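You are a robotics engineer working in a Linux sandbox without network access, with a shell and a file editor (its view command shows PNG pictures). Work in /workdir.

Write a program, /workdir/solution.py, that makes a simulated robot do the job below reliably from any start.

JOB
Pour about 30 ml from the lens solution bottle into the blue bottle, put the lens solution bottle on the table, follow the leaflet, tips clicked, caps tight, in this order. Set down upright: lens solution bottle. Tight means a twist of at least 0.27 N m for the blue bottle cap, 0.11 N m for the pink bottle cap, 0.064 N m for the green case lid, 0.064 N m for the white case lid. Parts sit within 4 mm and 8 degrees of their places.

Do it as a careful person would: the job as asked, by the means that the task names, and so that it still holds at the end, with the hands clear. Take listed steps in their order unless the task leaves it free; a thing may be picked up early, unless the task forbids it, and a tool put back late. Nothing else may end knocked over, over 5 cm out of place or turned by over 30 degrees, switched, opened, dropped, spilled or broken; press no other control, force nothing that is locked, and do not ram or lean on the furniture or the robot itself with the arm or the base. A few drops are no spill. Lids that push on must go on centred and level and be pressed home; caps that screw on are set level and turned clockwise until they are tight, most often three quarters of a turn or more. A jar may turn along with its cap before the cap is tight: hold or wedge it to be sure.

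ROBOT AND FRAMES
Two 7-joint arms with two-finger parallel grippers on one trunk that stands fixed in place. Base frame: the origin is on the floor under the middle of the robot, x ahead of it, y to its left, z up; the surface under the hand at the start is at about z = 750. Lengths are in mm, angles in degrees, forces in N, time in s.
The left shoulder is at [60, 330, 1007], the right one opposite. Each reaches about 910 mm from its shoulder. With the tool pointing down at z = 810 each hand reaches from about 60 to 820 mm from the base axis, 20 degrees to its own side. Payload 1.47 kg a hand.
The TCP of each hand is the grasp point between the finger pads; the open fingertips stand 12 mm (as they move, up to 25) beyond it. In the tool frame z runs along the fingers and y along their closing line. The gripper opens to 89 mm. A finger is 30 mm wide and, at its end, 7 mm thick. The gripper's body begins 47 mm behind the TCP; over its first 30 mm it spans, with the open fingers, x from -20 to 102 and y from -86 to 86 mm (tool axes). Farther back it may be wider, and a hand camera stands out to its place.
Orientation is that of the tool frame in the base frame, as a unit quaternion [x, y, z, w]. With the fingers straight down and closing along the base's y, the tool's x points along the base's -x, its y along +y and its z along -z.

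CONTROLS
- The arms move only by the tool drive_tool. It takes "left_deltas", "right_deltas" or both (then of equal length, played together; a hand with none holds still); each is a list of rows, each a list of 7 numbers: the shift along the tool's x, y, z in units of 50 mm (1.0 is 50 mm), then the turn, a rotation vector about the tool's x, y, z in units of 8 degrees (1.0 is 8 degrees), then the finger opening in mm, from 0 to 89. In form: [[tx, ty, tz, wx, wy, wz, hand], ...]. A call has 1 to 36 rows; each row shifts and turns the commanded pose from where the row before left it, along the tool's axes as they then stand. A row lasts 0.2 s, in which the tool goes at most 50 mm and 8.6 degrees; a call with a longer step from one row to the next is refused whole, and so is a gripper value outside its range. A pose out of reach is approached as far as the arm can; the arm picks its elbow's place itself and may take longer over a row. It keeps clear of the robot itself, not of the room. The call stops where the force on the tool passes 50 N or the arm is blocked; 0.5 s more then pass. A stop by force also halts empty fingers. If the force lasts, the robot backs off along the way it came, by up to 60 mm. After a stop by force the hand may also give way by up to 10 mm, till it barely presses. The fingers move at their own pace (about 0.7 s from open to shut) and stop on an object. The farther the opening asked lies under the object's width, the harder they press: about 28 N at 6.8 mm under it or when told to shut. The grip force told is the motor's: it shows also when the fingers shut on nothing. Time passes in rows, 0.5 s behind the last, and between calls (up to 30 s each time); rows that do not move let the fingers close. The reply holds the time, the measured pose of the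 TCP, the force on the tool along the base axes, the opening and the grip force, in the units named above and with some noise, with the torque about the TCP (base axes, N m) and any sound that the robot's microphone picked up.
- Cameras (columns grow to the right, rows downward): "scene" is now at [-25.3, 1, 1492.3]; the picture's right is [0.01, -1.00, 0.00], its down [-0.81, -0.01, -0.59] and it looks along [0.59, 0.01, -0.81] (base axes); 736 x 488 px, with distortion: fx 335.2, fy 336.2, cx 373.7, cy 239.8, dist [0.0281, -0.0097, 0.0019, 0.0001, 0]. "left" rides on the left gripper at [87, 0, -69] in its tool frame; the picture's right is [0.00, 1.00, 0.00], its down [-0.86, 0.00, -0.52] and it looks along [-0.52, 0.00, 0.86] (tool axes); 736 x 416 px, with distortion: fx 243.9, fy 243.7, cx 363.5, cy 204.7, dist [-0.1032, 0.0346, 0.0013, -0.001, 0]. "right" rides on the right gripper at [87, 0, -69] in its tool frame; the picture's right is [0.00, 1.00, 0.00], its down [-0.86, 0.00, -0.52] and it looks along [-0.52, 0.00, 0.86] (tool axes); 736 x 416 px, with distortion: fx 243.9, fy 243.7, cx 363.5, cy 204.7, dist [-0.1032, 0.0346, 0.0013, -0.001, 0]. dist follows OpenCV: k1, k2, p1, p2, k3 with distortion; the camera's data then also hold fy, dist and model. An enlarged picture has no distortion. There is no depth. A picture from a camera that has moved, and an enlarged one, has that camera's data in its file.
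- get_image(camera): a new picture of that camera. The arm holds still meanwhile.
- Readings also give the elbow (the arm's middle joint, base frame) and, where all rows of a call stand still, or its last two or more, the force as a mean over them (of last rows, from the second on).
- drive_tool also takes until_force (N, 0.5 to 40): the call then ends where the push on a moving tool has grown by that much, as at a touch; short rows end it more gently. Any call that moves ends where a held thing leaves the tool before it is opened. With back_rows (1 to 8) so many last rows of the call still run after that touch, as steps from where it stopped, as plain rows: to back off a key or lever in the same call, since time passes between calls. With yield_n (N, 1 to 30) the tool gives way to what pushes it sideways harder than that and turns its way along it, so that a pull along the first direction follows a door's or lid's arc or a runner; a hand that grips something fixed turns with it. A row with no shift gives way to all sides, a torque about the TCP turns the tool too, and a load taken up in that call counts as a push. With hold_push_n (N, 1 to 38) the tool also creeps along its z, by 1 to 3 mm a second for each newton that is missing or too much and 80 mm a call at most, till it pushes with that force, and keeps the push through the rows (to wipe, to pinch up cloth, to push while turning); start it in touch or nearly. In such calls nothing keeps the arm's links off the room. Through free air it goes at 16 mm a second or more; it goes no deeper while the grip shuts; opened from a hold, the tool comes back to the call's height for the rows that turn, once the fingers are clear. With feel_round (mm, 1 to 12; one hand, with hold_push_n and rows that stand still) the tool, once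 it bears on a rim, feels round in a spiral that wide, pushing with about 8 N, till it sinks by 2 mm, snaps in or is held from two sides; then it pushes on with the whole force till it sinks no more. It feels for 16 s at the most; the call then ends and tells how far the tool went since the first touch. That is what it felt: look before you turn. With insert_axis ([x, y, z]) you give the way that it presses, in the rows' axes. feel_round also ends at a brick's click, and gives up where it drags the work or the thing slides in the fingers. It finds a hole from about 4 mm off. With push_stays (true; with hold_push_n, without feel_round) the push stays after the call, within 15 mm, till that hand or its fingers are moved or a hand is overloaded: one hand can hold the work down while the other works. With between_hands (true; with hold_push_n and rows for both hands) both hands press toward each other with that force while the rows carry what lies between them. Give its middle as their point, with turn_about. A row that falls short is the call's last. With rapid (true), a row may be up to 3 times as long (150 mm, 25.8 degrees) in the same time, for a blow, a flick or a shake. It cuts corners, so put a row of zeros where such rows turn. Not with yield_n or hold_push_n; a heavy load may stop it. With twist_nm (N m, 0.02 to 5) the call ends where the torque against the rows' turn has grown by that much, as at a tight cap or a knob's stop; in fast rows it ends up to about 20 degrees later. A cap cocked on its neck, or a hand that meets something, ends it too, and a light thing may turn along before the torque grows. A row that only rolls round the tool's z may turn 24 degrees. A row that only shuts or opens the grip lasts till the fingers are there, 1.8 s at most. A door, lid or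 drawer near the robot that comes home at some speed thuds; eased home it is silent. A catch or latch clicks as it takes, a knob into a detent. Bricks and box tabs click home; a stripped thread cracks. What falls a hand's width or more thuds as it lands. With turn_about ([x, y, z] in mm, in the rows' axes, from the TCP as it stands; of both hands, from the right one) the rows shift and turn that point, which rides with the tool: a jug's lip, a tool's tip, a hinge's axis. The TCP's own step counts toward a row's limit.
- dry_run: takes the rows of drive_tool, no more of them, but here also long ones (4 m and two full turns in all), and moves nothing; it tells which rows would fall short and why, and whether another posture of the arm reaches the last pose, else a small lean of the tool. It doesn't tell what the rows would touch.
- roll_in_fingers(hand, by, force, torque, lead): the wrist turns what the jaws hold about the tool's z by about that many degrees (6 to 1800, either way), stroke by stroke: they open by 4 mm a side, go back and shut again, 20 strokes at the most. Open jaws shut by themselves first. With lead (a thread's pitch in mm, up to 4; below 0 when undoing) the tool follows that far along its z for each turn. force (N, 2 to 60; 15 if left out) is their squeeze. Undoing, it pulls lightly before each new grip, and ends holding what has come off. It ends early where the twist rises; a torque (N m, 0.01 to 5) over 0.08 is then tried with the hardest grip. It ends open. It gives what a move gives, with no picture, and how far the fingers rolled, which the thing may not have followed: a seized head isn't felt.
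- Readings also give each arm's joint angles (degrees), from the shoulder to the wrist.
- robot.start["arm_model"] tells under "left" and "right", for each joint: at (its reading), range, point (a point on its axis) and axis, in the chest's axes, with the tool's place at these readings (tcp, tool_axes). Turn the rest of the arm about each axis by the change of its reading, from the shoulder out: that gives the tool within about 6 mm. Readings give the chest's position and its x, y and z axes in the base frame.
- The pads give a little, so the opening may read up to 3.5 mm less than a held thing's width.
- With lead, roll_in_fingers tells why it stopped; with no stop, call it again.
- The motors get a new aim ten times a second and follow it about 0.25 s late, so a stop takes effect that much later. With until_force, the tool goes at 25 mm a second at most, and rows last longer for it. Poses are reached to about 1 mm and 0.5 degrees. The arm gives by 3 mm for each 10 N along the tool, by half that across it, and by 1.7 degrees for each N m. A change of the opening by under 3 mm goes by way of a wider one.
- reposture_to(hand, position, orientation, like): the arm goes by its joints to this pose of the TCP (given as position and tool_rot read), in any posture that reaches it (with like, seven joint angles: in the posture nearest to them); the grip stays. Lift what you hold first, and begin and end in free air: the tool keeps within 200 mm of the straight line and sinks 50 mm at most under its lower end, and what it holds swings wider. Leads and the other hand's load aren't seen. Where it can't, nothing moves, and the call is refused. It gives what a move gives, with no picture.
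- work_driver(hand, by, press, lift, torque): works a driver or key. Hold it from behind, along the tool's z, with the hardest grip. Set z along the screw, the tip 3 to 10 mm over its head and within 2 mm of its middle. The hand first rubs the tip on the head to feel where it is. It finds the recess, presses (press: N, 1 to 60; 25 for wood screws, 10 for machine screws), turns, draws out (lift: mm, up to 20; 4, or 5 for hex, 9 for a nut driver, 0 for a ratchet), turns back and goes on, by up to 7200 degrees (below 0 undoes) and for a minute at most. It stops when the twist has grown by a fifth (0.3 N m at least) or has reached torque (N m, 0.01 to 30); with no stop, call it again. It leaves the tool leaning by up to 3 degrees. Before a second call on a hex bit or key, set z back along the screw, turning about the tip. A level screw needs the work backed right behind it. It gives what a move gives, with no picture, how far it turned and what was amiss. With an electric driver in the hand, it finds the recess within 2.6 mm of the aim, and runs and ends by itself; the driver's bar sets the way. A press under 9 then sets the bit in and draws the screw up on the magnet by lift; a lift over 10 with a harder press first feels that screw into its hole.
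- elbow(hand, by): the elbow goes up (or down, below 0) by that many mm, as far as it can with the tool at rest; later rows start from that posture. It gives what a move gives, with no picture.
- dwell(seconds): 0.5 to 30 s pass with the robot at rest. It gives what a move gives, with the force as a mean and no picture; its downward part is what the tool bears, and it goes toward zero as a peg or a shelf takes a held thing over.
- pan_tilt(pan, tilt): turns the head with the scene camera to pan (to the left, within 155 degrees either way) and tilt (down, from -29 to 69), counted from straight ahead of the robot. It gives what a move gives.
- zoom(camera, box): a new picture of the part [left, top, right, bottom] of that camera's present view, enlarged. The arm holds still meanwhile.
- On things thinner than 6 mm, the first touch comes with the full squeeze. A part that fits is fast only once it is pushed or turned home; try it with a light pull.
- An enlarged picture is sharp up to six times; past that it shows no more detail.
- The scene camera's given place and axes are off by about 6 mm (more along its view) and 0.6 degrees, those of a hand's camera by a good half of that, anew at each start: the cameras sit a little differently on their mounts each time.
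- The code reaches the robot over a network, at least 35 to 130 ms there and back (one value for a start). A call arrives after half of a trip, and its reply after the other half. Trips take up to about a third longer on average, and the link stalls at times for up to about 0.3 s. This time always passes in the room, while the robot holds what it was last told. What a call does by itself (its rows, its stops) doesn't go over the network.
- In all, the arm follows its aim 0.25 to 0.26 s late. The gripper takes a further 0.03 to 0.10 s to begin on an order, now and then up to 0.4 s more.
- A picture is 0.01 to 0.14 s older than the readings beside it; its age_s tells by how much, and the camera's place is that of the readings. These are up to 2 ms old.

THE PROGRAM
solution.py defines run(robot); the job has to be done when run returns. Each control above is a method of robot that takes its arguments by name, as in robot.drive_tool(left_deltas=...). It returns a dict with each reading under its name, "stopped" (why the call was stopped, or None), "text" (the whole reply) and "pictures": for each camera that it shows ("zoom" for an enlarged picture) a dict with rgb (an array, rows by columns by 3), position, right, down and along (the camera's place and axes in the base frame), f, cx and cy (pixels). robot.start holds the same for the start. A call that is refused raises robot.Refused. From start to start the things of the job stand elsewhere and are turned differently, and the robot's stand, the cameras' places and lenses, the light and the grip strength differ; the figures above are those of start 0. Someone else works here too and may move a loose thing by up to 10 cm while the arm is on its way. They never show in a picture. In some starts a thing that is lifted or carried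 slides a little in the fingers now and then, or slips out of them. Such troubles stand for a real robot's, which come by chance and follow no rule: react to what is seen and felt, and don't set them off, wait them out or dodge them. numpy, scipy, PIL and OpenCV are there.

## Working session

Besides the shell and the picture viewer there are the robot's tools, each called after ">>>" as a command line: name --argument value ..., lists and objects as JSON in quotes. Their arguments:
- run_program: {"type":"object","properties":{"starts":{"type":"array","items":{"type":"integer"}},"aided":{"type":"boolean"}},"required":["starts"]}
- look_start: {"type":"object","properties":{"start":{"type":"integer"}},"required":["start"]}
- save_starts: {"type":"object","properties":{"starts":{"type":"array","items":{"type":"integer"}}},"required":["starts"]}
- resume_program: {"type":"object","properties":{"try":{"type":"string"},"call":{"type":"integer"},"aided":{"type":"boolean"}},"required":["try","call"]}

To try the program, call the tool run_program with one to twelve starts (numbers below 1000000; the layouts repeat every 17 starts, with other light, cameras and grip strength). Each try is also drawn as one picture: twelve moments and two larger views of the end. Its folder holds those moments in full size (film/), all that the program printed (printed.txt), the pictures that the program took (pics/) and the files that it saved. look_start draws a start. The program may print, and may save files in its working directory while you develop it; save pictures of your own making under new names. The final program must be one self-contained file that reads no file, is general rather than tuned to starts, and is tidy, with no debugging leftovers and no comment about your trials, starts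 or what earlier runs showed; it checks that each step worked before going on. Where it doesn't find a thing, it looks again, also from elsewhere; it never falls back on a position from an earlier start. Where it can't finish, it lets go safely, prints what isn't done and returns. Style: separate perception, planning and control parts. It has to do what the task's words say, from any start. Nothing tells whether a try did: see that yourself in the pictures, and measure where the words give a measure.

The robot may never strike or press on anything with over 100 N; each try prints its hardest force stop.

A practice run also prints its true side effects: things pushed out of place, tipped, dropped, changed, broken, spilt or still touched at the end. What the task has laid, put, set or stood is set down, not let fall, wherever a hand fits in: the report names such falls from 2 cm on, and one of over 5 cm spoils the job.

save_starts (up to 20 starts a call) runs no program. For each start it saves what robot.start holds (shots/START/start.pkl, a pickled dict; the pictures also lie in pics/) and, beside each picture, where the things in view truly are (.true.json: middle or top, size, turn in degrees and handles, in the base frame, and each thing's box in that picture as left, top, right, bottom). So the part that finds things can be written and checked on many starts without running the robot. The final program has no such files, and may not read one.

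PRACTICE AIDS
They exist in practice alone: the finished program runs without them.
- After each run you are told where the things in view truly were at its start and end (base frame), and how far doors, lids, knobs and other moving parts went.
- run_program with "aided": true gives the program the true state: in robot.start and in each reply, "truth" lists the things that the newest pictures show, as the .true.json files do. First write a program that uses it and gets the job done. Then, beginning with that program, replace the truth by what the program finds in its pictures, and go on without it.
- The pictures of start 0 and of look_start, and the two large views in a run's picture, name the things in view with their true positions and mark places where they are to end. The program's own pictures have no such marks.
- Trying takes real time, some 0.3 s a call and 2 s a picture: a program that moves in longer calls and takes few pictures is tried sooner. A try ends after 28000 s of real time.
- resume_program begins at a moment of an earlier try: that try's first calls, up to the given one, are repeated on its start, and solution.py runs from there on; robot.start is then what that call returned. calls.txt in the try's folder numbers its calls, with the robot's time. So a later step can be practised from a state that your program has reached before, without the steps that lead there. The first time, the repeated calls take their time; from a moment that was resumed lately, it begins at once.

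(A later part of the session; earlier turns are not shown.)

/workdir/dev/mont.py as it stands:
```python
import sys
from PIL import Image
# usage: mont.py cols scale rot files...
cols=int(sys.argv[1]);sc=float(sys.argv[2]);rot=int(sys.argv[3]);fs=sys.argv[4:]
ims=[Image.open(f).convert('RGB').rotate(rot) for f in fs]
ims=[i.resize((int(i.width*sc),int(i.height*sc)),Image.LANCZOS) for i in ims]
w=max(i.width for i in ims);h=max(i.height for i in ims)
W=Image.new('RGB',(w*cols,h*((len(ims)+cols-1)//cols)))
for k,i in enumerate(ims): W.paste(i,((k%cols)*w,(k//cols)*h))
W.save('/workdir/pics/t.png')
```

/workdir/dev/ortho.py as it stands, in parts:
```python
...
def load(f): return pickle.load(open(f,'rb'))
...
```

View /workdir/pics/t.png

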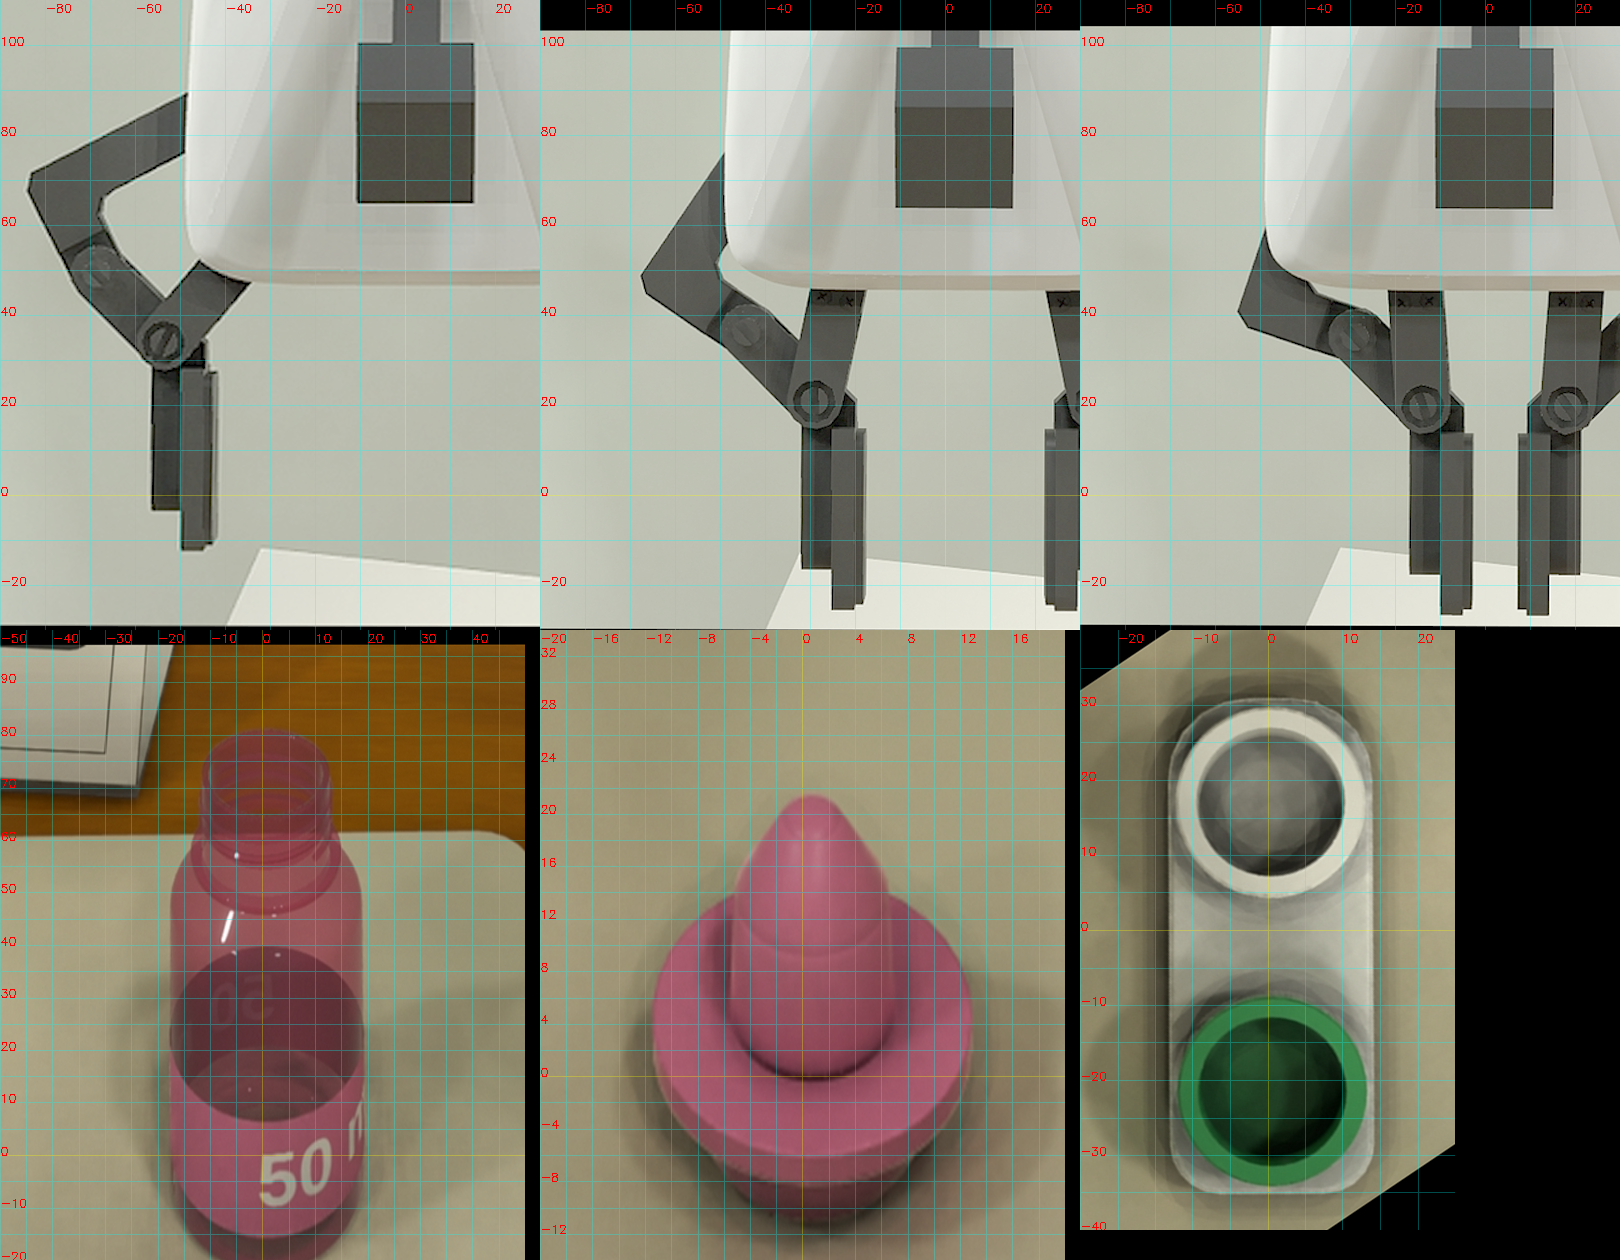

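```bash
cd /workdir
cat > dev/kin.py <<'E'
import numpy as np,pickle
from scipy.spatial.transform import Rotation as Rot
d0=pickle.load(open('/workdir/shots/0/start.pkl','rb'))
def Rz(d): return Rot.from_euler('z',d,degrees=True).as_matrix()
def Ry(d): return Rot.from_euler('y',d,degrees=True).as_matrix()
def Rx(d): return Rot.from_euler('x',d,degrees=True).as_matrix()
DOWN=np.array([[-1,0,0],[0,1,0],[0,0,-1.]])
class Kin:
    def __init__(s,m):
        s.q0=np.array(m['at']);s.P=np.array(m['point'])+[0,0,1007];s.A=np.array(m['axis']);s.A/=np.linalg.norm(s.A,axis=1)[:,None]
        s.t=np.array(m['tcp'])+[0,0,1007];s.R=np.array(m['tool_axes']).T;s.rng=np.array(m['range'])
    def fk(s,q):
        R=np.eye(3);t=np.zeros(3);Ps=[];As=[]
        Rs=Rot.from_rotvec(s.A*np.radians(np.array(q)-s.q0)[:,None]).as_matrix()
        for i in range(7):
            Ps.append(R@s.P[i]+t);As.append(R@s.A[i])
            t=t+R@(s.P[i]-Rs[i]@s.P[i]);R=R@Rs[i]
        return R@s.t+t,R@s.R,np.array(Ps),np.array(As)
K={h:Kin(d0['arm_model'][h]) for h in('left','right')}
if __name__=='__main__':
    np.set_printoptions(precision=2,suppress=True)
    for h in K:
        print(h,*K[h].fk(np.zeros(7)),sep='\n')
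    print(K['right'].fk([169.6, -107.1, -11.1, 109.0, -82.6, 155.5, -175.4])[0],[427.2, -186.6, 1087.4])
    print(K['left'].fk([50.2, -9.4, -20.6, 129.0, -3.8, 59.8, -148.3])[0],[427.0, 129.8, 952.2])
    for s in range(17):
        d=pickle.load(open(f'/workdir/shots/{s}/start.pkl','rb'))
        print(s,*[K[h].fk(d[h+'_joint angles'])[0]-d[h+'_position'] for h in K],d['left_joint angles'],d['right_joint angles'])
E
python3 dev/kin.py
```

```text
left
[ -40.89  329.96 1889.36]
[[-1.  0.  0.]
 [-0. -1.  0.]
 [ 0.  0.  1.]]
[[  60.    330.   1007.  ]
 [  60.    330.   1007.  ]
 [  60.    330.   1300.  ]
 [ 112.5   329.99 1300.02]
 [  35.09  330.01 1642.55]
 [  35.09  330.01 1642.55]
 [ -40.91  329.95 1739.56]]
[[ 0.  0. -1.]
 [-0.  1.  0.]
 [-0. -0. -1.]
 [-0.  1. -0.]
 [-0. -0. -1.]
 [-0.  1. -0.]
 [-0. -0. -1.]]
right
[ -40.95 -330.05 1889.34]
[[-1.  0.  0.]
 [-0. -1. -0.]
 [ 0. -0.  1.]]
[[  60.   -330.   1007.  ]
 [  60.   -330.   1007.  ]
 [  60.04 -329.96 1300.03]
 [ 112.53 -330.06 1300.01]
 [  35.04 -329.99 1642.54]
 [  35.04 -329.99 1642.54]
 [ -40.96 -330.04 1739.54]]
[[ 0.  0.  1.]
 [-0.  1.  0.]
 [ 0. -0.  1.]
 [-0.  1.  0.]
 [ 0. -0.  1.]
 [-0.  1.  0.]
 [ 0. -0.  1.]]
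[ 427.13 -186.25 1087.21] [427.2, -186.6, 1087.4]
[426.92 129.14 952.22] [427.0, 129.8, 952.2]
0 [-0.4  -0.16  0.32] [0.03 0.51 0.33] [48.6, -23.5, -13.2, 109.1, -5.2, 93.8, -143.9] [65.1, -21.3, -24.4, 96.4, -8.8, 102.9, -139.8]
1 [-0.21 -0.27 -0.4 ] [ 0.02 -0.37  0.03] [49.4, -13.8, -11.7, 94.4, -2.8, 99.2, -142.4] [65.7, -21.1, -24.8, 97.7, -8.9, 101.5, -139.3]
2 [-0.22  0.24 -0.38] [ 0.08  0.38 -0.03] [68.9, -35.9, -25.6, 105.3, -15.4, 107.3, -136.9] [55.7, -18.4, -17.1, 104.2, -5.3, 93.4, -140.9]
3 [-0.41 -0.2  -0.23] [-0.19 -0.31 -0.13] [54.6, -33.8, -18.9, 116.6, -10.5, 95.7, -142.3] [57.3, -15.7, -18.5, 93.2, -5.0, 101.7, -141.5]
4 [0.04 0.2  0.03] [-0.13  0.78  0.48] [32.3, -7.0, 4.7, 83.8, 0.6, 103.2, -142.9] [64.6, -38.5, -24.9, 118.7, -15.3, 96.8, -137.3]
5 [-0.09  0.28  0.08] [ 0.13 -0.27 -0.19] [53.8, -32.8, -18.5, 118.1, -10.0, 93.3, -142.4] [61.6, -29.3, -22.9, 113.3, -11.0, 94.0, -139.3]
6 [ 0.21  0.5  -0.02] [-0.1   0.61 -0.14] [45.4, -28.4, -22.8, 117.8, -10.6, 88.7, -154.6] [39.3, -12.1, -1.1, 104.4, -0.2, 87.7, -141.8]
7 [ 0.26  0.14 -0.12] [0.24 0.06 0.58] [50.1, -16.6, -12.5, 101.7, -3.6, 94.5, -142.2] [84.1, -41.0, -44.6, 115.0, -27.6, 95.9, -135.7]
8 [ 0.04  0.58 -0.24] [ 0.03  0.13 -0.44] [51.1, -32.1, -26.8, 116.8, -13.9, 92.4, -152.6] [49.0, -12.9, -11.3, 92.7, -2.5, 100.0, -142.4]
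9 [0.34 0.32 0.23] [ 0.18  0.12 -0.09] [66.1, -38.2, -25.4, 115.7, -15.6, 99.3, -136.9] [52.5, -16.8, -14.2, 103.6, -4.1, 92.7, -141.3]
10 [-0.34 -0.27  0.13] [-0.19  0.22  0.04] [55.2, -36.2, -19.7, 120.2, -11.6, 94.3, -141.8] [29.3, 0.6, 3.9, 90.0, 0.0, 89.4, -146.8]
11 [-0.08  0.33  0.13] [-0.03  0.12 -0.78] [81.2, -39.4, -30.3, 102.8, -20.1, 111.3, -130.7] [34.5, -7.0, 3.8, 87.8, 0.5, 99.3, -141.6]
12 [-0.28 -0.27 -0.31] [-0.16  0.03  0.51] [59.2, -26.5, -21.1, 114.1, -9.2, 90.9, -140.0] [66.1, -24.5, -25.1, 103.2, -10.2, 99.0, -138.6]
13 [-0.19 -0.68  0.15] [ 0.35 -0.1  -0.36] [85.0, -38.4, -44.7, 111.2, -26.1, 97.3, -136.5] [57.3, -25.3, -19.7, 115.1, -8.3, 88.9, -140.4]
14 [0.24 0.29 0.01] [0.11 0.19 0.11] [46.4, -21.5, -10.8, 114.8, -4.0, 86.4, -143.4] [70.2, -29.5, -27.1, 101.3, -13.4, 105.0, -137.3]
15 [-0.12 -0.27 -0.33] [ 0.37 -0.03  0.35] [65.7, -18.4, -24.8, 93.0, -7.9, 103.7, -139.9] [69.9, -27.3, -27.6, 105.8, -12.4, 98.5, -136.8]
16 [0.29 0.33 0.19] [-0.61  0.62 -0.28] [66.7, -41.5, -25.3, 116.6, -16.8, 101.5, -136.2] [43.4, -13.4, -5.3, 104.3, -1.2, 89.1, -141.8]
```

>>> save_starts --starts '[17,18,19,20,21,22,23,24,25,26,27,28,29,30,31,32,33]'

```text
shots/17: start.pkl, pics/000_scene.true.json, pics/000_right.true.json, pics/000_left.true.json
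shots/18: start.pkl, pics/000_scene.true.json, pics/000_right.true.json, pics/000_left.true.json
shots/19: start.pkl, pics/000_scene.true.json, pics/000_right.true.json, pics/000_left.true.json
shots/20: start.pkl, pics/000_scene.true.json, pics/000_right.true.json, pics/000_left.true.json
shots/21: start.pkl, pics/000_scene.true.json, pics/000_right.true.json, pics/000_left.true.json
shots/22: start.pkl, pics/000_scene.true.json, pics/000_right.true.json, pics/000_left.true.json
shots/23: start.pkl, pics/000_scene.true.json, pics/000_right.true.json, pics/000_left.true.json
shots/24: start.pkl, pics/000_scene.true.json, pics/000_right.true.json, pics/000_left.true.json
shots/25: start.pkl, pics/000_scene.true.json, pics/000_right.true.json, pics/000_left.true.json
shots/26: start.pkl, pics/000_scene.true.json, pics/000_right.true.json, pics/000_left.true.json
shots/27: start.pkl, pics/000_scene.true.json, pics/000_right.true.json, pics/000_left.true.json
shots/28: start.pkl, pics/000_scene.true.json, pics/000_right.true.json, pics/000_left.true.json
shots/29: start.pkl, pics/000_scene.true.json, pics/000_right.true.json, pics/000_left.true.json
shots/30: start.pkl, pics/000_scene.true.json, pics/000_right.true.json, pics/000_left.true.json
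shots/31: start.pkl, pics/000_scene.true.json, pics/000_right.true.json, pics/000_left.true.json
shots/32: start.pkl, pics/000_scene.true.json, pics/000_right.true.json, pics/000_left.true.json
shots/33: start.pkl, pics/000_scene.true.json, pics/000_right.true.json, pics/000_left.true.json
```

```bash
cd /workdir; python3 - <<'E'
import json,pickle,numpy as np
def T(s):
    T={}
    for c in ['scene','left','right']:
        for t in json.load(open(f'shots/{s}/pics/000_{c}.true.json'))['things']: T[t['name']]=t
    return T
for s in range(17):
    a,b=T(s),T(s+17)
    da=pickle.load(open(f'shots/{s}/start.pkl','rb'));db=pickle.load(open(f'shots/{s+17}/start.pkl','rb'))
    print(s,max(np.abs(np.array(a[k]['centre'])-b[k]['centre']).max() for k in a if k in b and 'centre' in a[k]),da['left_position'],db['left_position'],da['pictures']['scene']['position'],db['pictures']['scene']['position'],db['pictures']['left']['f'],db['pictures']['left']['dist'][:2],db['pictures']['left']['cx'],db['pictures']['right']['f'])
E
cd /workdir; python3 dev/mont.py 3 0.75 180 shots/{1,3,5,7,9,11,13,18,20,22,27,31}/pics/000_right.png
```

```text
0 0.0 [360.6, 152.9, 1148.8] [369.9, 128.9, 1118.3] [-2.5300e+01  1.0000e+00  1.4923e+03] [ 130.3  907.4 1268.3] 243.9 [-0.1032  0.0346] 363.5 243.9
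1 0.0 [375.8, 110.4, 1187.9] [366.4, 137.8, 1138.8] [ 140.1  757.6 1565.2] [  17.7  886.1 1148.5] 243.9 [-0.1032  0.0346] 363.5 243.9
2 0.0 [325.7, 217.7, 1198.4] [330.9, 209.7, 1157.1] [ -40.7 1197.9 1709.7] [  90.7  843.9 1608.4] 243.9 [-0.1032  0.0346] 363.5 243.9
3 0.0 [336.3, 200.5, 1141.0] [395.6, 240.2, 1106.9] [-107.5 -865.5 1171.1] [ 101.8  138.7 1969.6] 243.9 [-0.1032  0.0346] 363.5 243.9
4 1.0 [383.3, 80.5, 1210.8] [377.6, 103.7, 1125.0] [  -5.   802.2 1315. ] [ -26.2   -4.2 1491.4] 243.9 [-0.1032  0.0346] 363.5 243.9
5 0.0 [340.8, 192.9, 1129.1] [355.1, 165.7, 1105.9] [ 229.2 -864.2 1527.1] [ 140.7 -874.9 1445.8] 243.9 [-0.1032  0.0346] 363.5 243.9
6 0.0 [392.1, 245.6, 1109.4] [334.0, 204.2, 1155.0] [ -92.9  956.3 1145.8] [ -48.   930.9 1378.9] 243.9 [-0.1032  0.0346] 363.5 243.9
7 0.0 [374.3, 115.3, 1159.8] [375.1, 113.1, 1133.6] [-113.7 -192.8 2265.5] [-168.4 -871.1 1277.6] 243.9 [-0.1032  0.0346] 363.5 243.9
8 0.0 [382.7, 260.5, 1122.8] [308.9, 240.8, 1204.3] [ -25.3    3.9 1492.3] [ -25.1    4.9 1491. ] 243.9 [-0.1032  0.0346] 363.5 243.9
9 0.0 [330.0, 211.2, 1148.9] [355.3, 164.9, 1155.0] [  -19.  -1162.6  1645.9] [ 218.2 -880.1 1551.9] 243.9 [-0.1032  0.0346] 363.5 243.9
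10 0.0 [332.2, 207.4, 1126.9] [334.0, 204.3, 1165.2] [ -21.4 1181.  1752.3] [ -97.7  969.4 1314.7] 243.9 [-0.1032  0.0346] 363.5 243.9
11 1.0 [323.6, 220.6, 1207.4] [371.3, 275.9, 1118.9] [ 148.1  758.2 1720.6] [ 199.6 -626.9 1575.7] 243.9 [-0.1032  0.0346] 363.5 243.9
12 0.0 [359.3, 155.8, 1125.9] [357.7, 159.4, 1166.6] [ 257.3  877.5 1525.2] [   18.2 -1019.1  1727.9] 243.9 [-0.1032  0.0346] 363.5 243.9
13 0.0 [401.8, 229.9, 1125.8] [328.0, 213.8, 1199.7] [  144.5 -1131.3  1626.2] [ 173.4 -668.3 1701.6] 243.9 [-0.1032  0.0346] 363.5 243.9
14 0.0 [368.5, 132.1, 1107.0] [370.2, 127.5, 1136.1] [ -40.6 -852.6 1497.7] [ 134.8   -8.  1991.4] 243.9 [-0.1032  0.0346] 363.5 243.9
15 0.0 [366.2, 138.8, 1209.1] [358.5, 157.5, 1159.0] [ 154.3 -595.8 1801.2] [ 165.8  111.  1981. ] 243.9 [-0.1032  0.0346] 363.5 243.9
16 0.0 [319.8, 225.9, 1152.2] [428.1, 271.6, 1135.6] [ 232.8  796.  1720.8] [ 178.3  315.8 1951.6] 243.9 [-0.1032  0.0346] 363.5 243.9
```

View /workdir/pics/t.png

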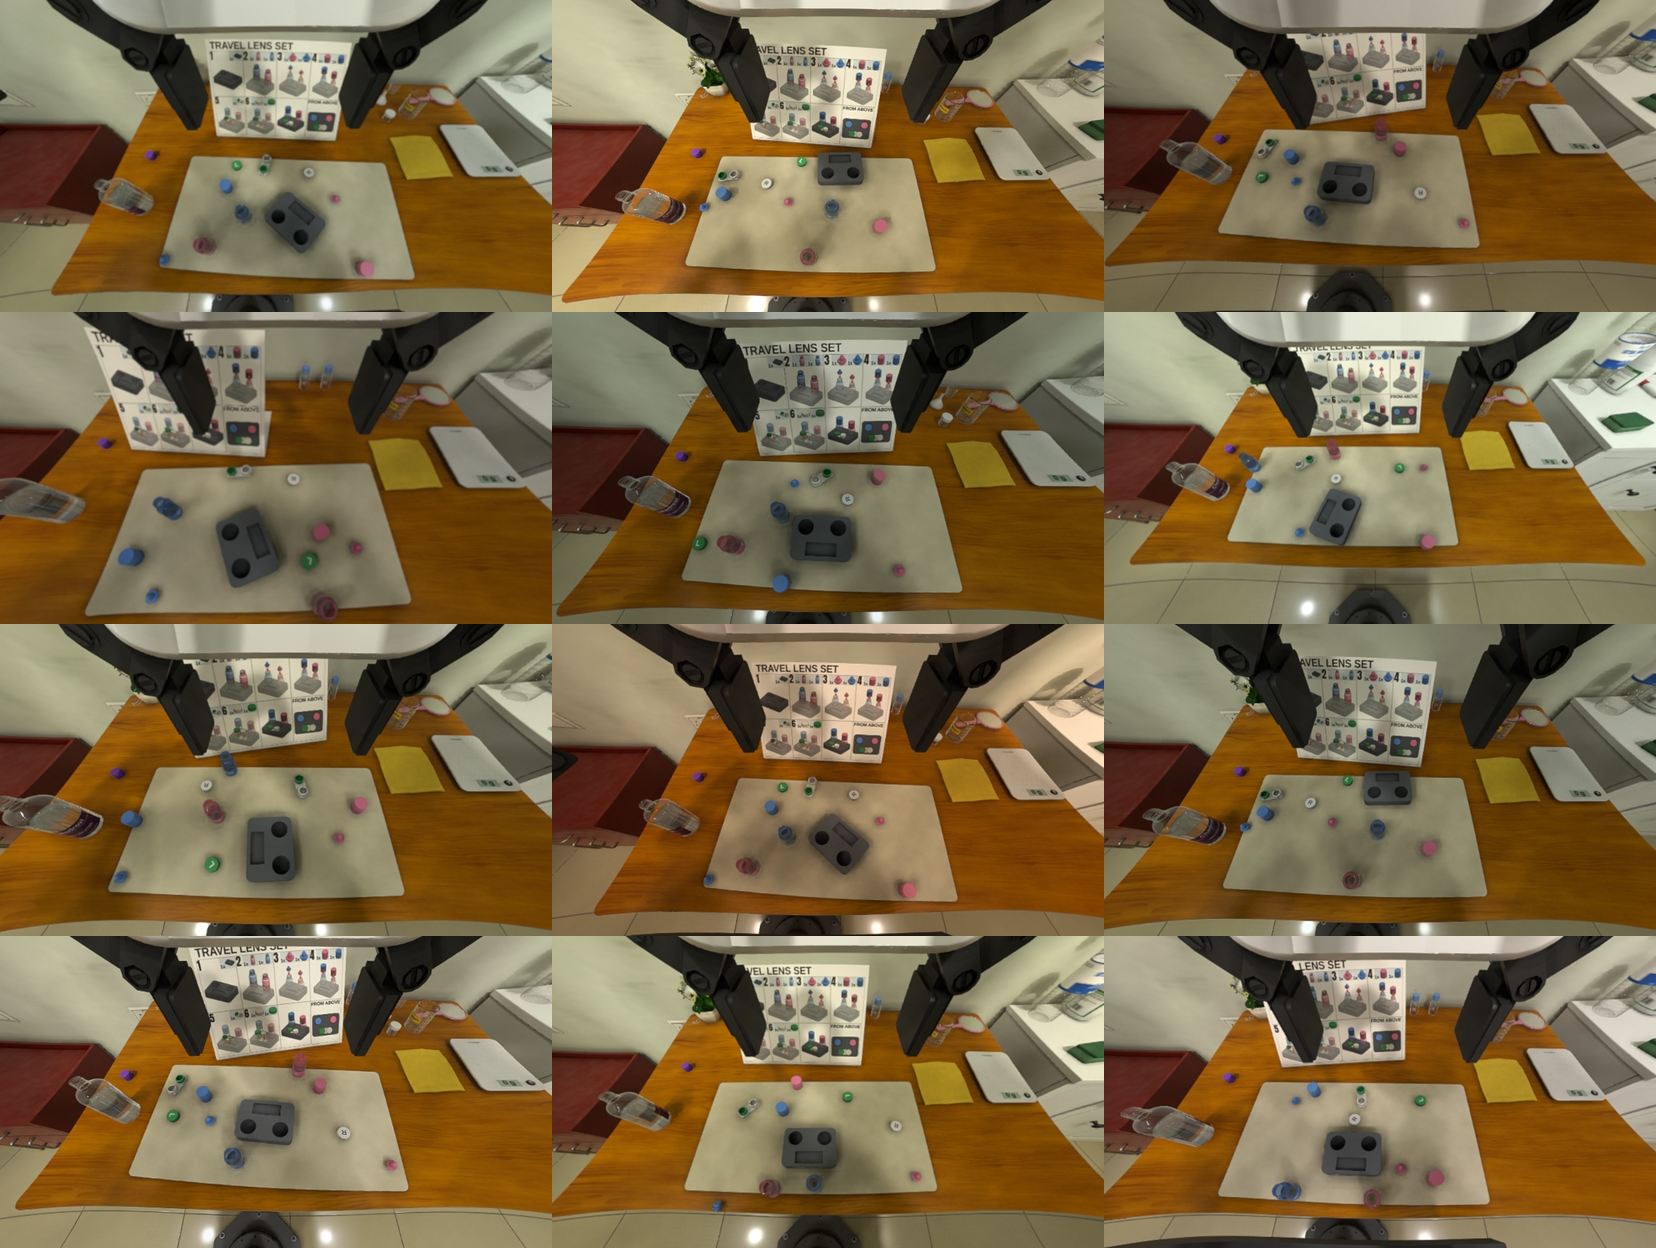

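```bash
cd /workdir; python3 - <<'E'
import json
for s in range(17):
    T={}
    for c in ['scene','left','right']:
        for t in json.load(open(f'shots/{s}/pics/000_{c}.true.json'))['things']: T[t['name']]=t
    for k,t in T.items():
        if 'foot_top_z' in t and (t['foot_top_z'][0]!=758 or t['tilt']) and 'solution' not in k and 'board' not in k and k!='leaflet': print(s,t)
E
cat > dev/lib1.py <<'E'
import numpy as np, cv2, pickle, time
from scipy.spatial.transform import Rotation as Rot
np.set_printoptions(precision=2,suppress=True,linewidth=200)
def Rz(d): return Rot.from_euler('z',d,degrees=True).as_matrix()
def Ry(d): return Rot.from_euler('y',d,degrees=True).as_matrix()
def Rx(d): return Rot.from_euler('x',d,degrees=True).as_matrix()
DOWN=np.array([[-1,0,0],[0,1,0],[0,0,-1.]])
CAMP=np.array([87,0,-69.])
Z=np.array([0,0,1.])
def tipz(w): return 55*np.cos(np.arcsin((w/2-9)/55))-29.9
SKIP=('time','left_','right_','chest','head','left joints','right joints')
def notes(rep): return [l for l in rep['text'].split('\n') if not l.startswith(SKIP)]
class Arm:
    def __init__(s,robot,name):
        s.r=robot;s.n=name;s.take(robot.start); s.w=89 if s.width>85 else s.width; s.sync()
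    def sync(s): s.cp=s.p.copy();s.cR=s.R.copy()
    def take(s,rep):
        s.rep=rep;s.width=rep[s.n+'_width']
        s.p=np.array(rep[s.n+'_position'],float); s.R=Rot.from_quat(rep[s.n+'_tool_rot']).as_matrix()
    def show(s,tag):
        r=s.rep
        print(tag,'t',r['time'],'p',s.p,'dcmd',s.p-s.cp,Rot.from_matrix(s.R@s.cR.T).as_rotvec(degrees=True),'F',r.get(s.n+'_mean force',r[s.n+'_wrist_force']),'M',r[s.n+'_moment'],'w',s.width,r[s.n+'_grip_force'],'q7',r[s.n+'_joint angles'][6],notes(r))
    def rows(s,p,R,w,step=40,turn=7.5):
        p=np.array(p,float)
        rv=Rot.from_matrix(s.cR.T@R).as_rotvec(degrees=True)
        n=max(1,int(np.ceil(max(np.linalg.norm(p-s.cp)/step,np.linalg.norm(rv)/turn))))
        out=[];Rc=s.cR
        for i in range(n):
            out.append([float(v) for v in list(Rc.T@(p-s.cp)/n/50)+list(rv/n/8)+[w]])
            Rc=Rc@Rot.from_rotvec(rv/n,degrees=True).as_matrix()
        s.cp=p;s.cR=R
        return out
    def drive(s,rows,**kw):
        for i in range(0,len(rows),36):
            rep=s.r.drive_tool(**{s.n+'_deltas':rows[i:i+36]},**kw)
            s.take(rep)
            if rep['stopped'] or 'out of reach' in rep['text']: s.show('STOP');s.sync();break
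        return rep
    def go(s,p,R=None,w=None,step=40,turn=7.5,still=0,**kw):
        if R is None:R=s.cR
        if w is not None:s.w=w
        return s.drive(s.rows(p,R,s.w,step,turn)+[[0]*6+[s.w]]*still,**kw)
    def by(s,d,**kw): return s.go(s.cp+np.array(d,float),**kw)
    def grip(s,w,n=2):
        s.w=w;return s.drive([[0]*6+[float(w)]]*n)
    def still(s,n,**kw): return s.drive([[0]*6+[float(s.w)]]*n,**kw)
    def cam(s):
        return dict(position=s.p+s.R@CAMP,right=s.R@[0,1,0],down=s.R@[-.856,0,-.517],along=s.R@[-.517,0,.856],f=243.9,cx=363.5,cy=204.7,dist=[-0.1032,0.0346,0.0013,-0.001,0])
    def look(s,P,d,el,az,**kw):
        a=np.array([np.cos(np.radians(el))*np.cos(np.radians(az)),np.cos(np.radians(el))*np.sin(np.radians(az)),-np.sin(np.radians(el))])
        Rr=Rz(az)@Ry(-(90-el-31.13))@DOWN
        return s.go(np.array(P)-a*d-Rr@CAMP,Rr,**kw)
    def zoom(s,P,half,name):
        return zoom(s.r,s.n,s.cam(),P,half,name,(736,416),dict(tcp=s.p,R=s.R))
def zoom(robot,cam,pic,P,half,name,size=(736,488),extra={}):
    u=proj(pic,P);h=half*pic['f']/((np.array(P)-pic['position'])@pic['along'])
    b=np.clip([u[0]-h*1.3,u[1]-h,u[0]+h*1.3,u[1]+h],0,size*2)
    rep=robot.zoom(camera=cam,box=[float(v) for v in b])
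    save({**rep['pictures']['zoom'],**extra},name);return rep
def save(pic,name):
    cv2.imwrite(name+'.png',pic['rgb'][:,:,::-1]); pickle.dump(pic,open(name+'.pkl','wb'))
def proj(pic,P):
    d=np.array(P,float)-pic['position']
    x=np.array([[d@pic['right'],d@pic['down'],d@pic['along']]])
    K=np.array([[pic['f'],0,pic['cx']],[0,pic.get('fy',pic['f']),pic['cy']],[0,0,1]])
    return cv2.projectPoints(x,np.zeros(3),np.zeros(3),K,np.array(pic.get('dist',[0]*5),float))[0][0,0]
def truth(rep,*names):
    T={t['name']:t for t in rep['truth']}
    for n in names:
        if n in T: print('   TRUTH',{k:v for k,v in T[n].items() if k not in('box','size')})
        else: print('   TRUTH no',n)
    return T
E
cat dev/lib1.py > solution.py; cat >> solution.py <<'E'
def run(robot):
    L=Arm(robot,'left');A=Arm(robot,'right')
    T=truth(robot.start,'pink bottle','travel caddy')
    L.go([300,400,1150])
    C=np.array(T['travel caddy']['centre']);Rc=Rz(T['travel caddy']['yaw'])
    well=C+Rc@[38,22,0]
    def xy(n,z): return np.array([*T[n]['centre'][:2],z])
    def W(z): return np.array([*well[:2],z])
    # bottle
    A.go(xy('pink bottle',900),DOWN,w=55)
    A.go(xy('pink bottle',758+34+tipz(36)));A.show('at bottle')
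    A.grip(0);A.show('gripped')
    A.by([0,0,60],still=3);A.show('lifted')
    A.go(W(758+34+tipz(36)+60));A.by([0,0,-28]);A.show('above')
    truth(A.zoom(W(790),40,'b_above'),'pink bottle')
    A.by([0,0,-35],step=2,until_force=5);A.show('down')
    truth(A.zoom(W(790),40,'b_down'),'pink bottle','travel caddy')
    A.still(3);A.show('still')
    A.still(5,hold_push_n=8,feel_round=4);A.show('felt');A.sync()
    truth(A.zoom(W(790),40,'b_felt'),'pink bottle','travel caddy')
    A.grip(55);A.show('open');A.sync()
    A.by([0,0,90]);A.show('up')
    T2=truth(A.zoom(W(800),60,'b_done'),'pink bottle','travel caddy')
    top=T2['pink bottle']['foot_top_z'][1];well=np.array(T2['pink bottle']['centre'])
    # tip
    A.go(xy('pink dropper tip',900),w=30)
    A.go(xy('pink dropper tip',758+14+tipz(30)))
    A.grip(0);A.show('tip gripped')
    A.go(xy('pink dropper tip',top+14+tipz(12)+20))
    A.go(W(top+14+tipz(12)+20));A.by([0,0,-17]);A.show('above')
    truth(A.zoom(W(top),25,'t_above'),'pink dropper tip')
    A.by([0,0,-15],step=1,until_force=4);A.show('down')
    truth(A.zoom(W(top),25,'t_down'),'pink dropper tip','pink bottle')
    for f in (10,20,30):
        A.still(6,hold_push_n=f);A.show('push%d'%f);A.sync()
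        truth(A.zoom(W(top),25,'t_push%d'%f),'pink dropper tip','pink bottle')
    A.grip(30);A.sync();A.by([0,0,50]);A.show('up')
    truth(A.zoom(W(top),30,'t_done'),'pink dropper tip','pink bottle')
    # cap
    A.go(xy('pink bottle cap',920),w=55)
    A.go(xy('pink bottle cap',758+12+tipz(32)))
    A.grip(0);A.show('cap gripped')
    A.go(xy('pink bottle cap',top+12+tipz(32)+30))
    A.go(W(top+12+tipz(32)+30));A.by([0,0,-27]);A.show('above')
    truth(A.zoom(W(top),35,'c_above'),'pink bottle cap')
    A.by([0,0,-25],step=1,until_force=4);A.show('down')
    truth(A.zoom(W(top),35,'c_down'),'pink bottle cap','pink bottle')
    for k in range(3):
        rep=robot.roll_in_fingers(hand='right',by=180,force=15,torque=0.15,lead=3);A.take(rep);A.show('roll');A.sync()
        truth(A.zoom(W(top),35,'c_roll%d'%k),'pink bottle cap','pink bottle','travel caddy')
E
```

```text
10 {'name': 'blue dropper tip', 'centre': [274.0, 206.0, 758.0], 'size': [24.0, 24.0, 24.0], 'yaw': 130.0, 'tilt': 124, 'foot_top_z': [738.0, 779.0], 'box': [545, -6, 564, 4]}
```

>>> run_program --starts '[6]' --aided true

```text
start 6: the program ran to its end; ended at 98 s after 49 calls; force stops 0; side effects: none; picture: runs/009_start6/film.png
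truly, at the start (base frame, mm): lens solution bottle middle [385.0, 372.0, 828.0], turned -132.0 degrees; blue bottle middle [511.0, 87.0, 796.0], turned 46.0 degrees; table top [665.0, 80.0, 750.0], turned -90.0 degrees; travel caddy middle [317.0, -65.0, 772.0], turned -118.0 degrees; pink bottle middle [496.0, -308.0, 796.0], turned -132.0 degrees; twin case middle [479.0, 17.0, 767.0], turned 34.0 degrees; blue dropper tip middle [285.0, 215.0, 770.0], turned 165.0 degrees; blue bottle cap middle [515.0, 146.0, 775.0], turned 18.0 degrees; pink dropper tip middle [505.0, -194.0, 770.0], turned 8.0 degrees; pink bottle cap middle [332.0, -276.0, 775.0], turned 1.0 degrees; green case lid middle [332.0, 249.0, 764.0], turned -67.0 degrees; white case lid middle [424.0, -104.0, 764.0], turned -80.0 degrees; cream work board middle [415.0, -55.0, 754.0], turned -89.0 degrees; lens solution bottle flip lid middle [523.0, 446.0, 771.0], turned to -0.0 degrees (shut 0.0, open 150.0); lens solution bottle cap middle [523.0, 445.0, 759.0], turned -72.0 degrees; leaflet middle [715.0, -70.0, 883.0], turned -94.0 degrees
truly, at the end (base frame, mm): lens solution bottle middle [385.0, 372.0, 828.0], turned -132.0 degrees; blue bottle middle [511.0, 87.0, 796.0], turned 46.0 degrees; table top [665.0, 80.0, 750.0], turned -90.0 degrees; travel caddy middle [317.0, -71.0, 772.0], turned -119.0 degrees; pink bottle middle [318.0, -115.0, 800.0], turned -133.0 degrees; twin case middle [479.0, 17.0, 767.0], turned 34.0 degrees; blue dropper tip middle [285.0, 215.0, 770.0], turned 165.0 degrees; blue bottle cap middle [515.0, 146.0, 775.0], turned 18.0 degrees; pink dropper tip middle [318.0, -115.0, 843.0], turned 8.0 degrees; pink bottle cap middle [318.0, -115.0, 846.0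], turned -70.0 degrees; green case lid middle [332.0, 249.0, 764.0], turned -67.0 degrees; white case lid middle [424.0, -104.0, 764.0], turned -80.0 degrees; cream work board middle [415.0, -55.0, 754.0], turned -89.0 degrees; leaflet middle [715.0, -70.0, 883.0], turned -94.0 degrees; lens solution bottle flip lid middle [523.0, 446.0, 771.0], turned to -0.0 degrees (shut 0.0, open 150.0)
truly, parts that move: lens solution bottle flip lid turns from 0 (shut) to 150 (open) degrees: -0 at the start, -0 to -0 on the way, -0 at the end
 54.8 p [ 316.2 -115.4  864.9] dcmd [-2.8  -3.4  12.25] [0.23 0.23 0.23] F [-0.9, -0.8, 2.1] M [0.03, 0.04, 0.0] w 31.9 27.9 q7 -132.1 ["stopped in row 3 (right hand): the force on the tool changed by as much as was asked; the commanded pose now lies on the row's line, as far along as the tool got"]
down t 54.8 p [ 316.2 -115.4  864.9] dcmd [0. 0. 0.] [0. 0. 0.] F [-0.9, -0.8, 2.1] M [0.03, 0.04, 0.0] w 31.9 27.9 q7 -132.1 ["stopped in row 3 (right hand): the force on the tool changed by as much as was asked; the commanded pose now lies on the row's line, as far along as the tool got"]
   TRUTH {'name': 'pink bottle cap', 'centre': [320.0, -115.0, 858.0], 'yaw': -1.0, 'tilt': 0, 'foot_top_z': [840.0, 875.0]}
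   TRUTH {'name': 'pink bottle', 'centre': [320.0, -110.0, 800.0], 'yaw': -132.0, 'tilt': 1, 'foot_top_z': [762.0, 839.0]}
roll t 63.7 p [ 315.8 -114.4  865.4] dcmd [-0.4  1.   0.5] [ -0.18  -0.18 179.89] F [-0.08, 0.13, 0.27] M [0.01, -0.01, 0.01] w 47.9 0.0 q7 36.0 ['fingers rolled: 180.0', 'strokes: 2']
   TRUTH {'name': 'pink bottle cap', 'centre': [310.0, -112.0, 849.0], 'yaw': -165.0, 'tilt': 34, 'foot_top_z': [824.0, 873.0]}
   TRUTH {'name': 'pink bottle', 'centre': [320.0, -111.0, 800.0], 'yaw': 141.0, 'tilt': 0, 'foot_top_z': [762.0, 838.0]}
   TRUTH {'name': 'travel caddy', 'centre': [317.0, -67.0, 772.0], 'yaw': -118.0, 'tilt': 0, 'foot_top_z': [758.0, 786.0]}
roll t 81.0 p [ 317.6 -113.8  865.9] dcmd [1.8 0.6 0.5] [-0.11  0.34 -0.23] F [0.1, 0.25, -0.05] M [0.01, -0.01, -0.01] w 49.2 0.0 q7 31.2 ['fingers rolled: 180.0', 'strokes: 3']
   TRUTH {'name': 'pink bottle cap', 'centre': [313.0, -114.0, 847.0], 'yaw': 60.0, 'tilt': 21, 'foot_top_z': [823.0, 871.0]}
   TRUTH {'name': 'pink bottle', 'centre': [318.0, -114.0, 800.0], 'yaw': 10.0, 'tilt': 0, 'foot_top_z': [762.0, 838.0]}
   TRUTH {'name': 'travel caddy', 'centre': [317.0, -71.0, 772.0], 'yaw': -119.0, 'tilt': 0, 'foot_top_z': [758.0, 786.0]}
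roll t 98.2 p [ 317.2 -114.2  865.4] dcmd [-0.4 -0.4 -0.5] [ 0.11 -0.11  0.11] F [0.27, 0.04, -0.02] M [-0.01, 0.0, 0.0] w 48.7 0.1 q7 31.1 ['fingers rolled: 180.0', 'strokes: 3']
   TRUTH {'name': 'pink bottle cap', 'centre': [318.0, -115.0, 846.0], 'yaw': -70.0, 'tilt': 0, 'foot_top_z': [829.0, 863.0]}
   TRUTH {'name': 'pink bottle', 'centre': [318.0, -115.0, 800.0], 'yaw': -133.0, 'tilt': 0, 'foot_top_z': [762.0, 838.0]}
   TRUTH {'name': 'travel caddy', 'centre': [317.0, -71.0, 772.0], 'yaw': -119.0, 'tilt': 0, 'foot_top_z': [758.0, 786.0]}
```

```bash
cd /workdir; grep -v '^STOP' runs/009_start6/printed.txt | head -42 | sed "s/'name': //; s/'centre': //;s/'foot_top_z': //" | cut -c1-330; cd runs/009_start6; python3 ../../dev/mont.py 4 0.55 180 b_above.png b_down.png b_felt.png b_done.png t_above.png t_down.png t_push30.png t_done.png c_above.png c_down.png c_roll0.png c_roll2.png; cd ../../shots; python3 - <<'E'
import json
for s in (10,27):
  for c in ['scene','left','right']:
    for t in json.load(open(f'{s}/pics/000_{c}.true.json'))['things']:
        if t['name']=='blue dropper tip': print(s,c,t)
E
```

```text
   TRUTH {'pink bottle', [496.0, -308.0, 796.0], 'yaw': -132.0, 'tilt': 0, [758.0, 834.0]}
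   TRUTH {'travel caddy', [317.0, -65.0, 772.0], 'yaw': -118.0, 'tilt': 0, [758.0, 786.0]}
at bottle t 6.7 p [ 495.  -309.1  817. ] dcmd [-1.   -1.1   0.64] [0. 0. 0.] F [0.2, -0.3, -0.1] M [-0.01, -0.02, -0.04] w 54.9 0.1 q7 -157.7 []
gripped t 8.8 p [ 494.9 -308.8  817.1] dcmd [-1.1  -0.8   0.74] [-0.23 -0.11  0.  ] F [-0.2, -0.13, 0.39] M [-0.08, -0.02, 0.0] w 34.8 28.6 q7 -157.5 []
lifted t 10.4 p [ 496.9 -309.3  875.8] dcmd [ 0.9  -1.3  -0.56] [0. 0. 0.] F [-0.4, 0.31, 0.15] M [0.01, 0.0, 0.0] w 34.8 28.6 q7 -162.3 []
above t 13.2 p [ 317.7 -110.6  850.7] dcmd [-0.88 -1.72  2.34] [0. 0. 0.] F [0.4, 0.6, -0.3] M [-0.02, -0.01, -0.03] w 34.8 28.0 q7 -123.4 []
   TRUTH {'pink bottle', [319.0, -111.0, 830.0], 'yaw': -133.0, 'tilt': 0, [792.0, 868.0]}
down t 15.0 p [ 318.7 -109.3  841.4] dcmd [0. 0. 0.] [0. 0. 0.] F [0.2, -0.8, 0.6] M [-0.02, 0.02, -0.01] w 34.8 28.3 q7 -124.3 ["stopped in row 6 (right hand): the force on the tool changed by as much as was asked; the commanded pose now lies on the row's line, as far along as the tool got"]
   TRUTH {'pink bottle', [320.0, -109.0, 820.0], 'yaw': -133.0, 'tilt': 0, [782.0, 859.0]}
   TRUTH {'travel caddy', [317.0, -65.0, 772.0], 'yaw': -118.0, 'tilt': 0, [758.0, 786.0]}
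still t 16.2 p [ 318.8 -109.3  841.5] dcmd [0.1 0.  0.1] [0. 0. 0.] F [-0.33, -0.01, -0.02] M [-0.01, 0.01, -0.01] w 34.8 28.2 q7 -124.3 []
felt t 22.3 p [ 317.9 -112.1  821.1] dcmd [0. 0. 0.] [0. 0. 0.] F [-1.99, -0.96, 5.91] M [0.0, -0.04, 0.01] w 34.8 28.1 q7 -126.3 ['the right tool went since the first touch: [-0.6, -3.4, -19.9]', 'stopped in row 5 (right hand): it sank and bears again, or is held from two sides; the commanded pose is now the measured one']
   TRUTH {'pink bottle', [319.0, -112.0, 800.0], 'yaw': -132.0, 'tilt': 0, [762.0, 838.0]}
   TRUTH {'travel caddy', [317.0, -68.0, 772.0], 'yaw': -118.0, 'tilt': 0, [758.0, 786.0]}
open t 23.7 p [ 317.9 -112.1  821.1] dcmd [0. 0. 0.] [-0.    0.11 -0.  ] F [0.22, 0.18, 0.05] M [0.02, 0.01, 0.01] w 55.2 0.1 q7 -126.3 []
up t 24.9 p [ 317.6 -113.6  911.2] dcmd [-0.3 -1.5  0.1] [ 0.11 -0.23 -0.11] F [0.6, 0.5, -0.6] M [-0.03, -0.02, -0.01] w 55.2 0.0 q7 -122.2 []
   TRUTH {'pink bottle', [319.0, -112.0, 800.0], 'yaw': -133.0, 'tilt': 0, [762.0, 838.0]}
   TRUTH {'travel caddy', [317.0, -68.0, 772.0], 'yaw': -118.0, 'tilt': 0, [758.0, 786.0]}
tip gripped t 29.2 p [ 503.6 -196.6  797.9] dcmd [-1.4  -2.6   1.13] [-0.11 -0.    0.  ] F [0.34, 0.11, 0.12] M [-0.03, -0.03, 0.01] w 11.9 27.7 q7 -175.2 []
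above t 33.0 p [ 318.3 -111.1  879.8] dcmd [-0.7   0.9  -0.22] [-0.11 -0.    0.  ] F [0.1, -0.2, -0.7] M [0.02, 0.0, -0.01] w 11.9 28.1 q7 -131.7 []
   TRUTH {'pink dropper tip', [319.0, -111.0, 853.0], 'yaw': 8.0, 'tilt': 12, [838.0, 868.0]}
down t 35.5 p [ 319.3 -111.5  874.4] dcmd [0. 0. 0.] [0. 0. 0.] F [0.4, 0.5, -0.5] M [-0.03, 0.05, 0.0] w 11.9 27.7 q7 -132.0 ["stopped in row 9 (right hand): the force on the tool changed by as much as was asked; the commanded pose now lies on the row's line, as far along as the tool got"]
   TRUTH {'pink dropper tip', [320.0, -111.0, 848.0], 'yaw': 8.0, 'tilt': 12, [833.0, 863.0]}
   TRUTH {'pink bottle', [320.0, -111.0, 800.0], 'yaw': -133.0, 'tilt': 2, [762.0, 839.0]}
push10 t 37.3 p [ 320.3 -110.5  869.5] dcmd [ 1.   1.  -4.9] [ 0.11 -0.11  0.  ] F [-1.36, -0.85, 7.43] M [-0.09, 0.09, -0.03] w 11.5 28.1 q7 -132.2 ['heard: snap']
   TRUTH {'pink dropper tip', [321.0, -111.0, 843.0], 'yaw': 8.0, 'tilt': 1, [831.0, 855.0]}
   TRUTH {'pink bottle', [320.0, -110.0, 800.0], 'yaw': -133.0, 'tilt': 1, [761.0, 838.0]}
push20 t 39.2 p [ 321.4 -109.5  869.2] dcmd [ 1.1  1.  -0.3] [ 0.34 -0.23  0.  ] F [-4.01, -1.56, 18.68] M [-0.08, 0.09, 0.0] w 11.5 28.0 q7 -132.3 []
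   TRUTH {'pink dropper tip', [322.0, -110.0, 843.0], 'yaw': 8.0, 'tilt': 2, [830.0, 855.0]}
   TRUTH {'pink bottle', [321.0, -110.0, 800.0], 'yaw': -133.0, 'tilt': 2, [761.0, 839.0]}
push30 t 41.0 p [ 323.1 -108.6  866. ] dcmd [ 1.7  0.9 -3.2] [ 0.12 -0.23 -0.11] F [-4.47, -3.36, 27.1] M [-0.17, 0.13, 0.02] w 12.2 27.6 q7 -132.5 []
   TRUTH {'pink dropper tip', [323.0, -109.0, 843.0], 'yaw': 9.0, 'tilt': 3, [830.0, 856.0]}
   TRUTH {'pink bottle', [321.0, -110.0, 800.0], 'yaw': -133.0, 'tilt': 3, [761.0, 839.0]}
up t 44.1 p [ 318.  -111.3  900.6] dcmd [ -4.7  -2.4 -15.8] [-0.23  0.34 -0.  ] F [0.6, 0.1, 0.7] M [0.01, -0.01, 0.01] w 30.1 0.1 q7 -131.4 []
   TRUTH {'pink dropper tip', [319.0, -111.0, 843.0], 'yaw': 9.0, 'tilt': 0, [831.0, 855.0]}
   TRUTH {'pink bottle', [319.0, -111.0, 800.0], 'yaw': -132.0, 'tilt': 0, [762.0, 838.0]}
cap gripped t 49.2 p [ 327.8 -280.   782.7] dcmd [ -4.2   -4.   -11.95] [-0.12  0.34  0.23] F [-2.29, -0.18, 9.47] M [-0.02, 0.16, -0.04] w 31.9 27.9 q7 -150.1 []
above t 53.5 p [ 315.5 -116.4  864.9] dcmd [ -3.5   -4.4  -12.75] [-0.    0.23  0.23] F [-0.2, -0.2, 3.0] M [0.06, 0.01, 0.01] w 31.9 27.4 q7 -131.9 []
   TRUTH {'pink bottle cap', [320.0, -116.0, 858.0], 'yaw': -1.0, 'tilt': 0, [840.0, 875.0]}
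down t 54.8 p [ 316.2 -115.4  864.9] dcmd [0. 0. 0.] [0. 0. 0.] F [-0.9, -0.8, 2.1] M [0.03, 0.04, 0.0] w 31.9 27.9 q7 -132.1 ["stopped in row 3 (right hand): the force on the tool changed by as much as was asked; the commanded pose now lies on the row's line, as far along as the tool got"]
   TRUTH {'pink bottle cap', [320.0, -115.0, 858.0], 'yaw': -1.0, 'tilt': 0, [840.0, 875.0]}
   TRUTH {'pink bottle', [320.0, -110.0, 800.0], 'yaw': -132.0, 'tilt': 1, [762.0, 839.0]}
10 scene {'name': 'blue dropper tip', 'centre': [274.0, 206.0, 758.0], 'size': [24.0, 24.0, 24.0], 'yaw': 130.0, 'tilt': 124, 'foot_top_z': [738.0, 779.0], 'box': [496, 300, 507, 311]}
10 left {'name': 'blue dropper tip', 'centre': [274.0, 206.0, 758.0], 'size': [24.0, 24.0, 24.0], 'yaw': 130.0, 'tilt': 124, 'foot_top_z': [738.0, 779.0], 'box': [355, 74, 370, 89]}
10 right {'name': 'blue dropper tip', 'centre': [274.0, 206.0, 758.0], 'size': [24.0, 24.0, 24.0], 'yaw': 130.0, 'tilt': 124, 'foot_top_z': [738.0, 779.0], 'box': [545, -6, 564, 4]}
27 scene {'name': 'blue dropper tip', 'centre': [274.0, 206.0, 758.0], 'size': [24.0, 24.0, 24.0], 'yaw': 130.0, 'tilt': 124, 'foot_top_z': [738.0, 779.0], 'box': [522, 367, 539, 385]}
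27 left {'name': 'blue dropper tip', 'centre': [274.0, 206.0, 758.0], 'size': [24.0, 24.0, 24.0], 'yaw': 130.0, 'tilt': 124, 'foot_top_z': [738.0, 779.0], 'box': [360, 74, 374, 89]}
27 right {'name': 'blue dropper tip', 'centre': [274.0, 206.0, 758.0], 'size': [24.0, 24.0, 24.0], 'yaw': 130.0, 'tilt': 124, 'foot_top_z': [738.0, 779.0], 'box': [507, 47, 523, 63]}
```

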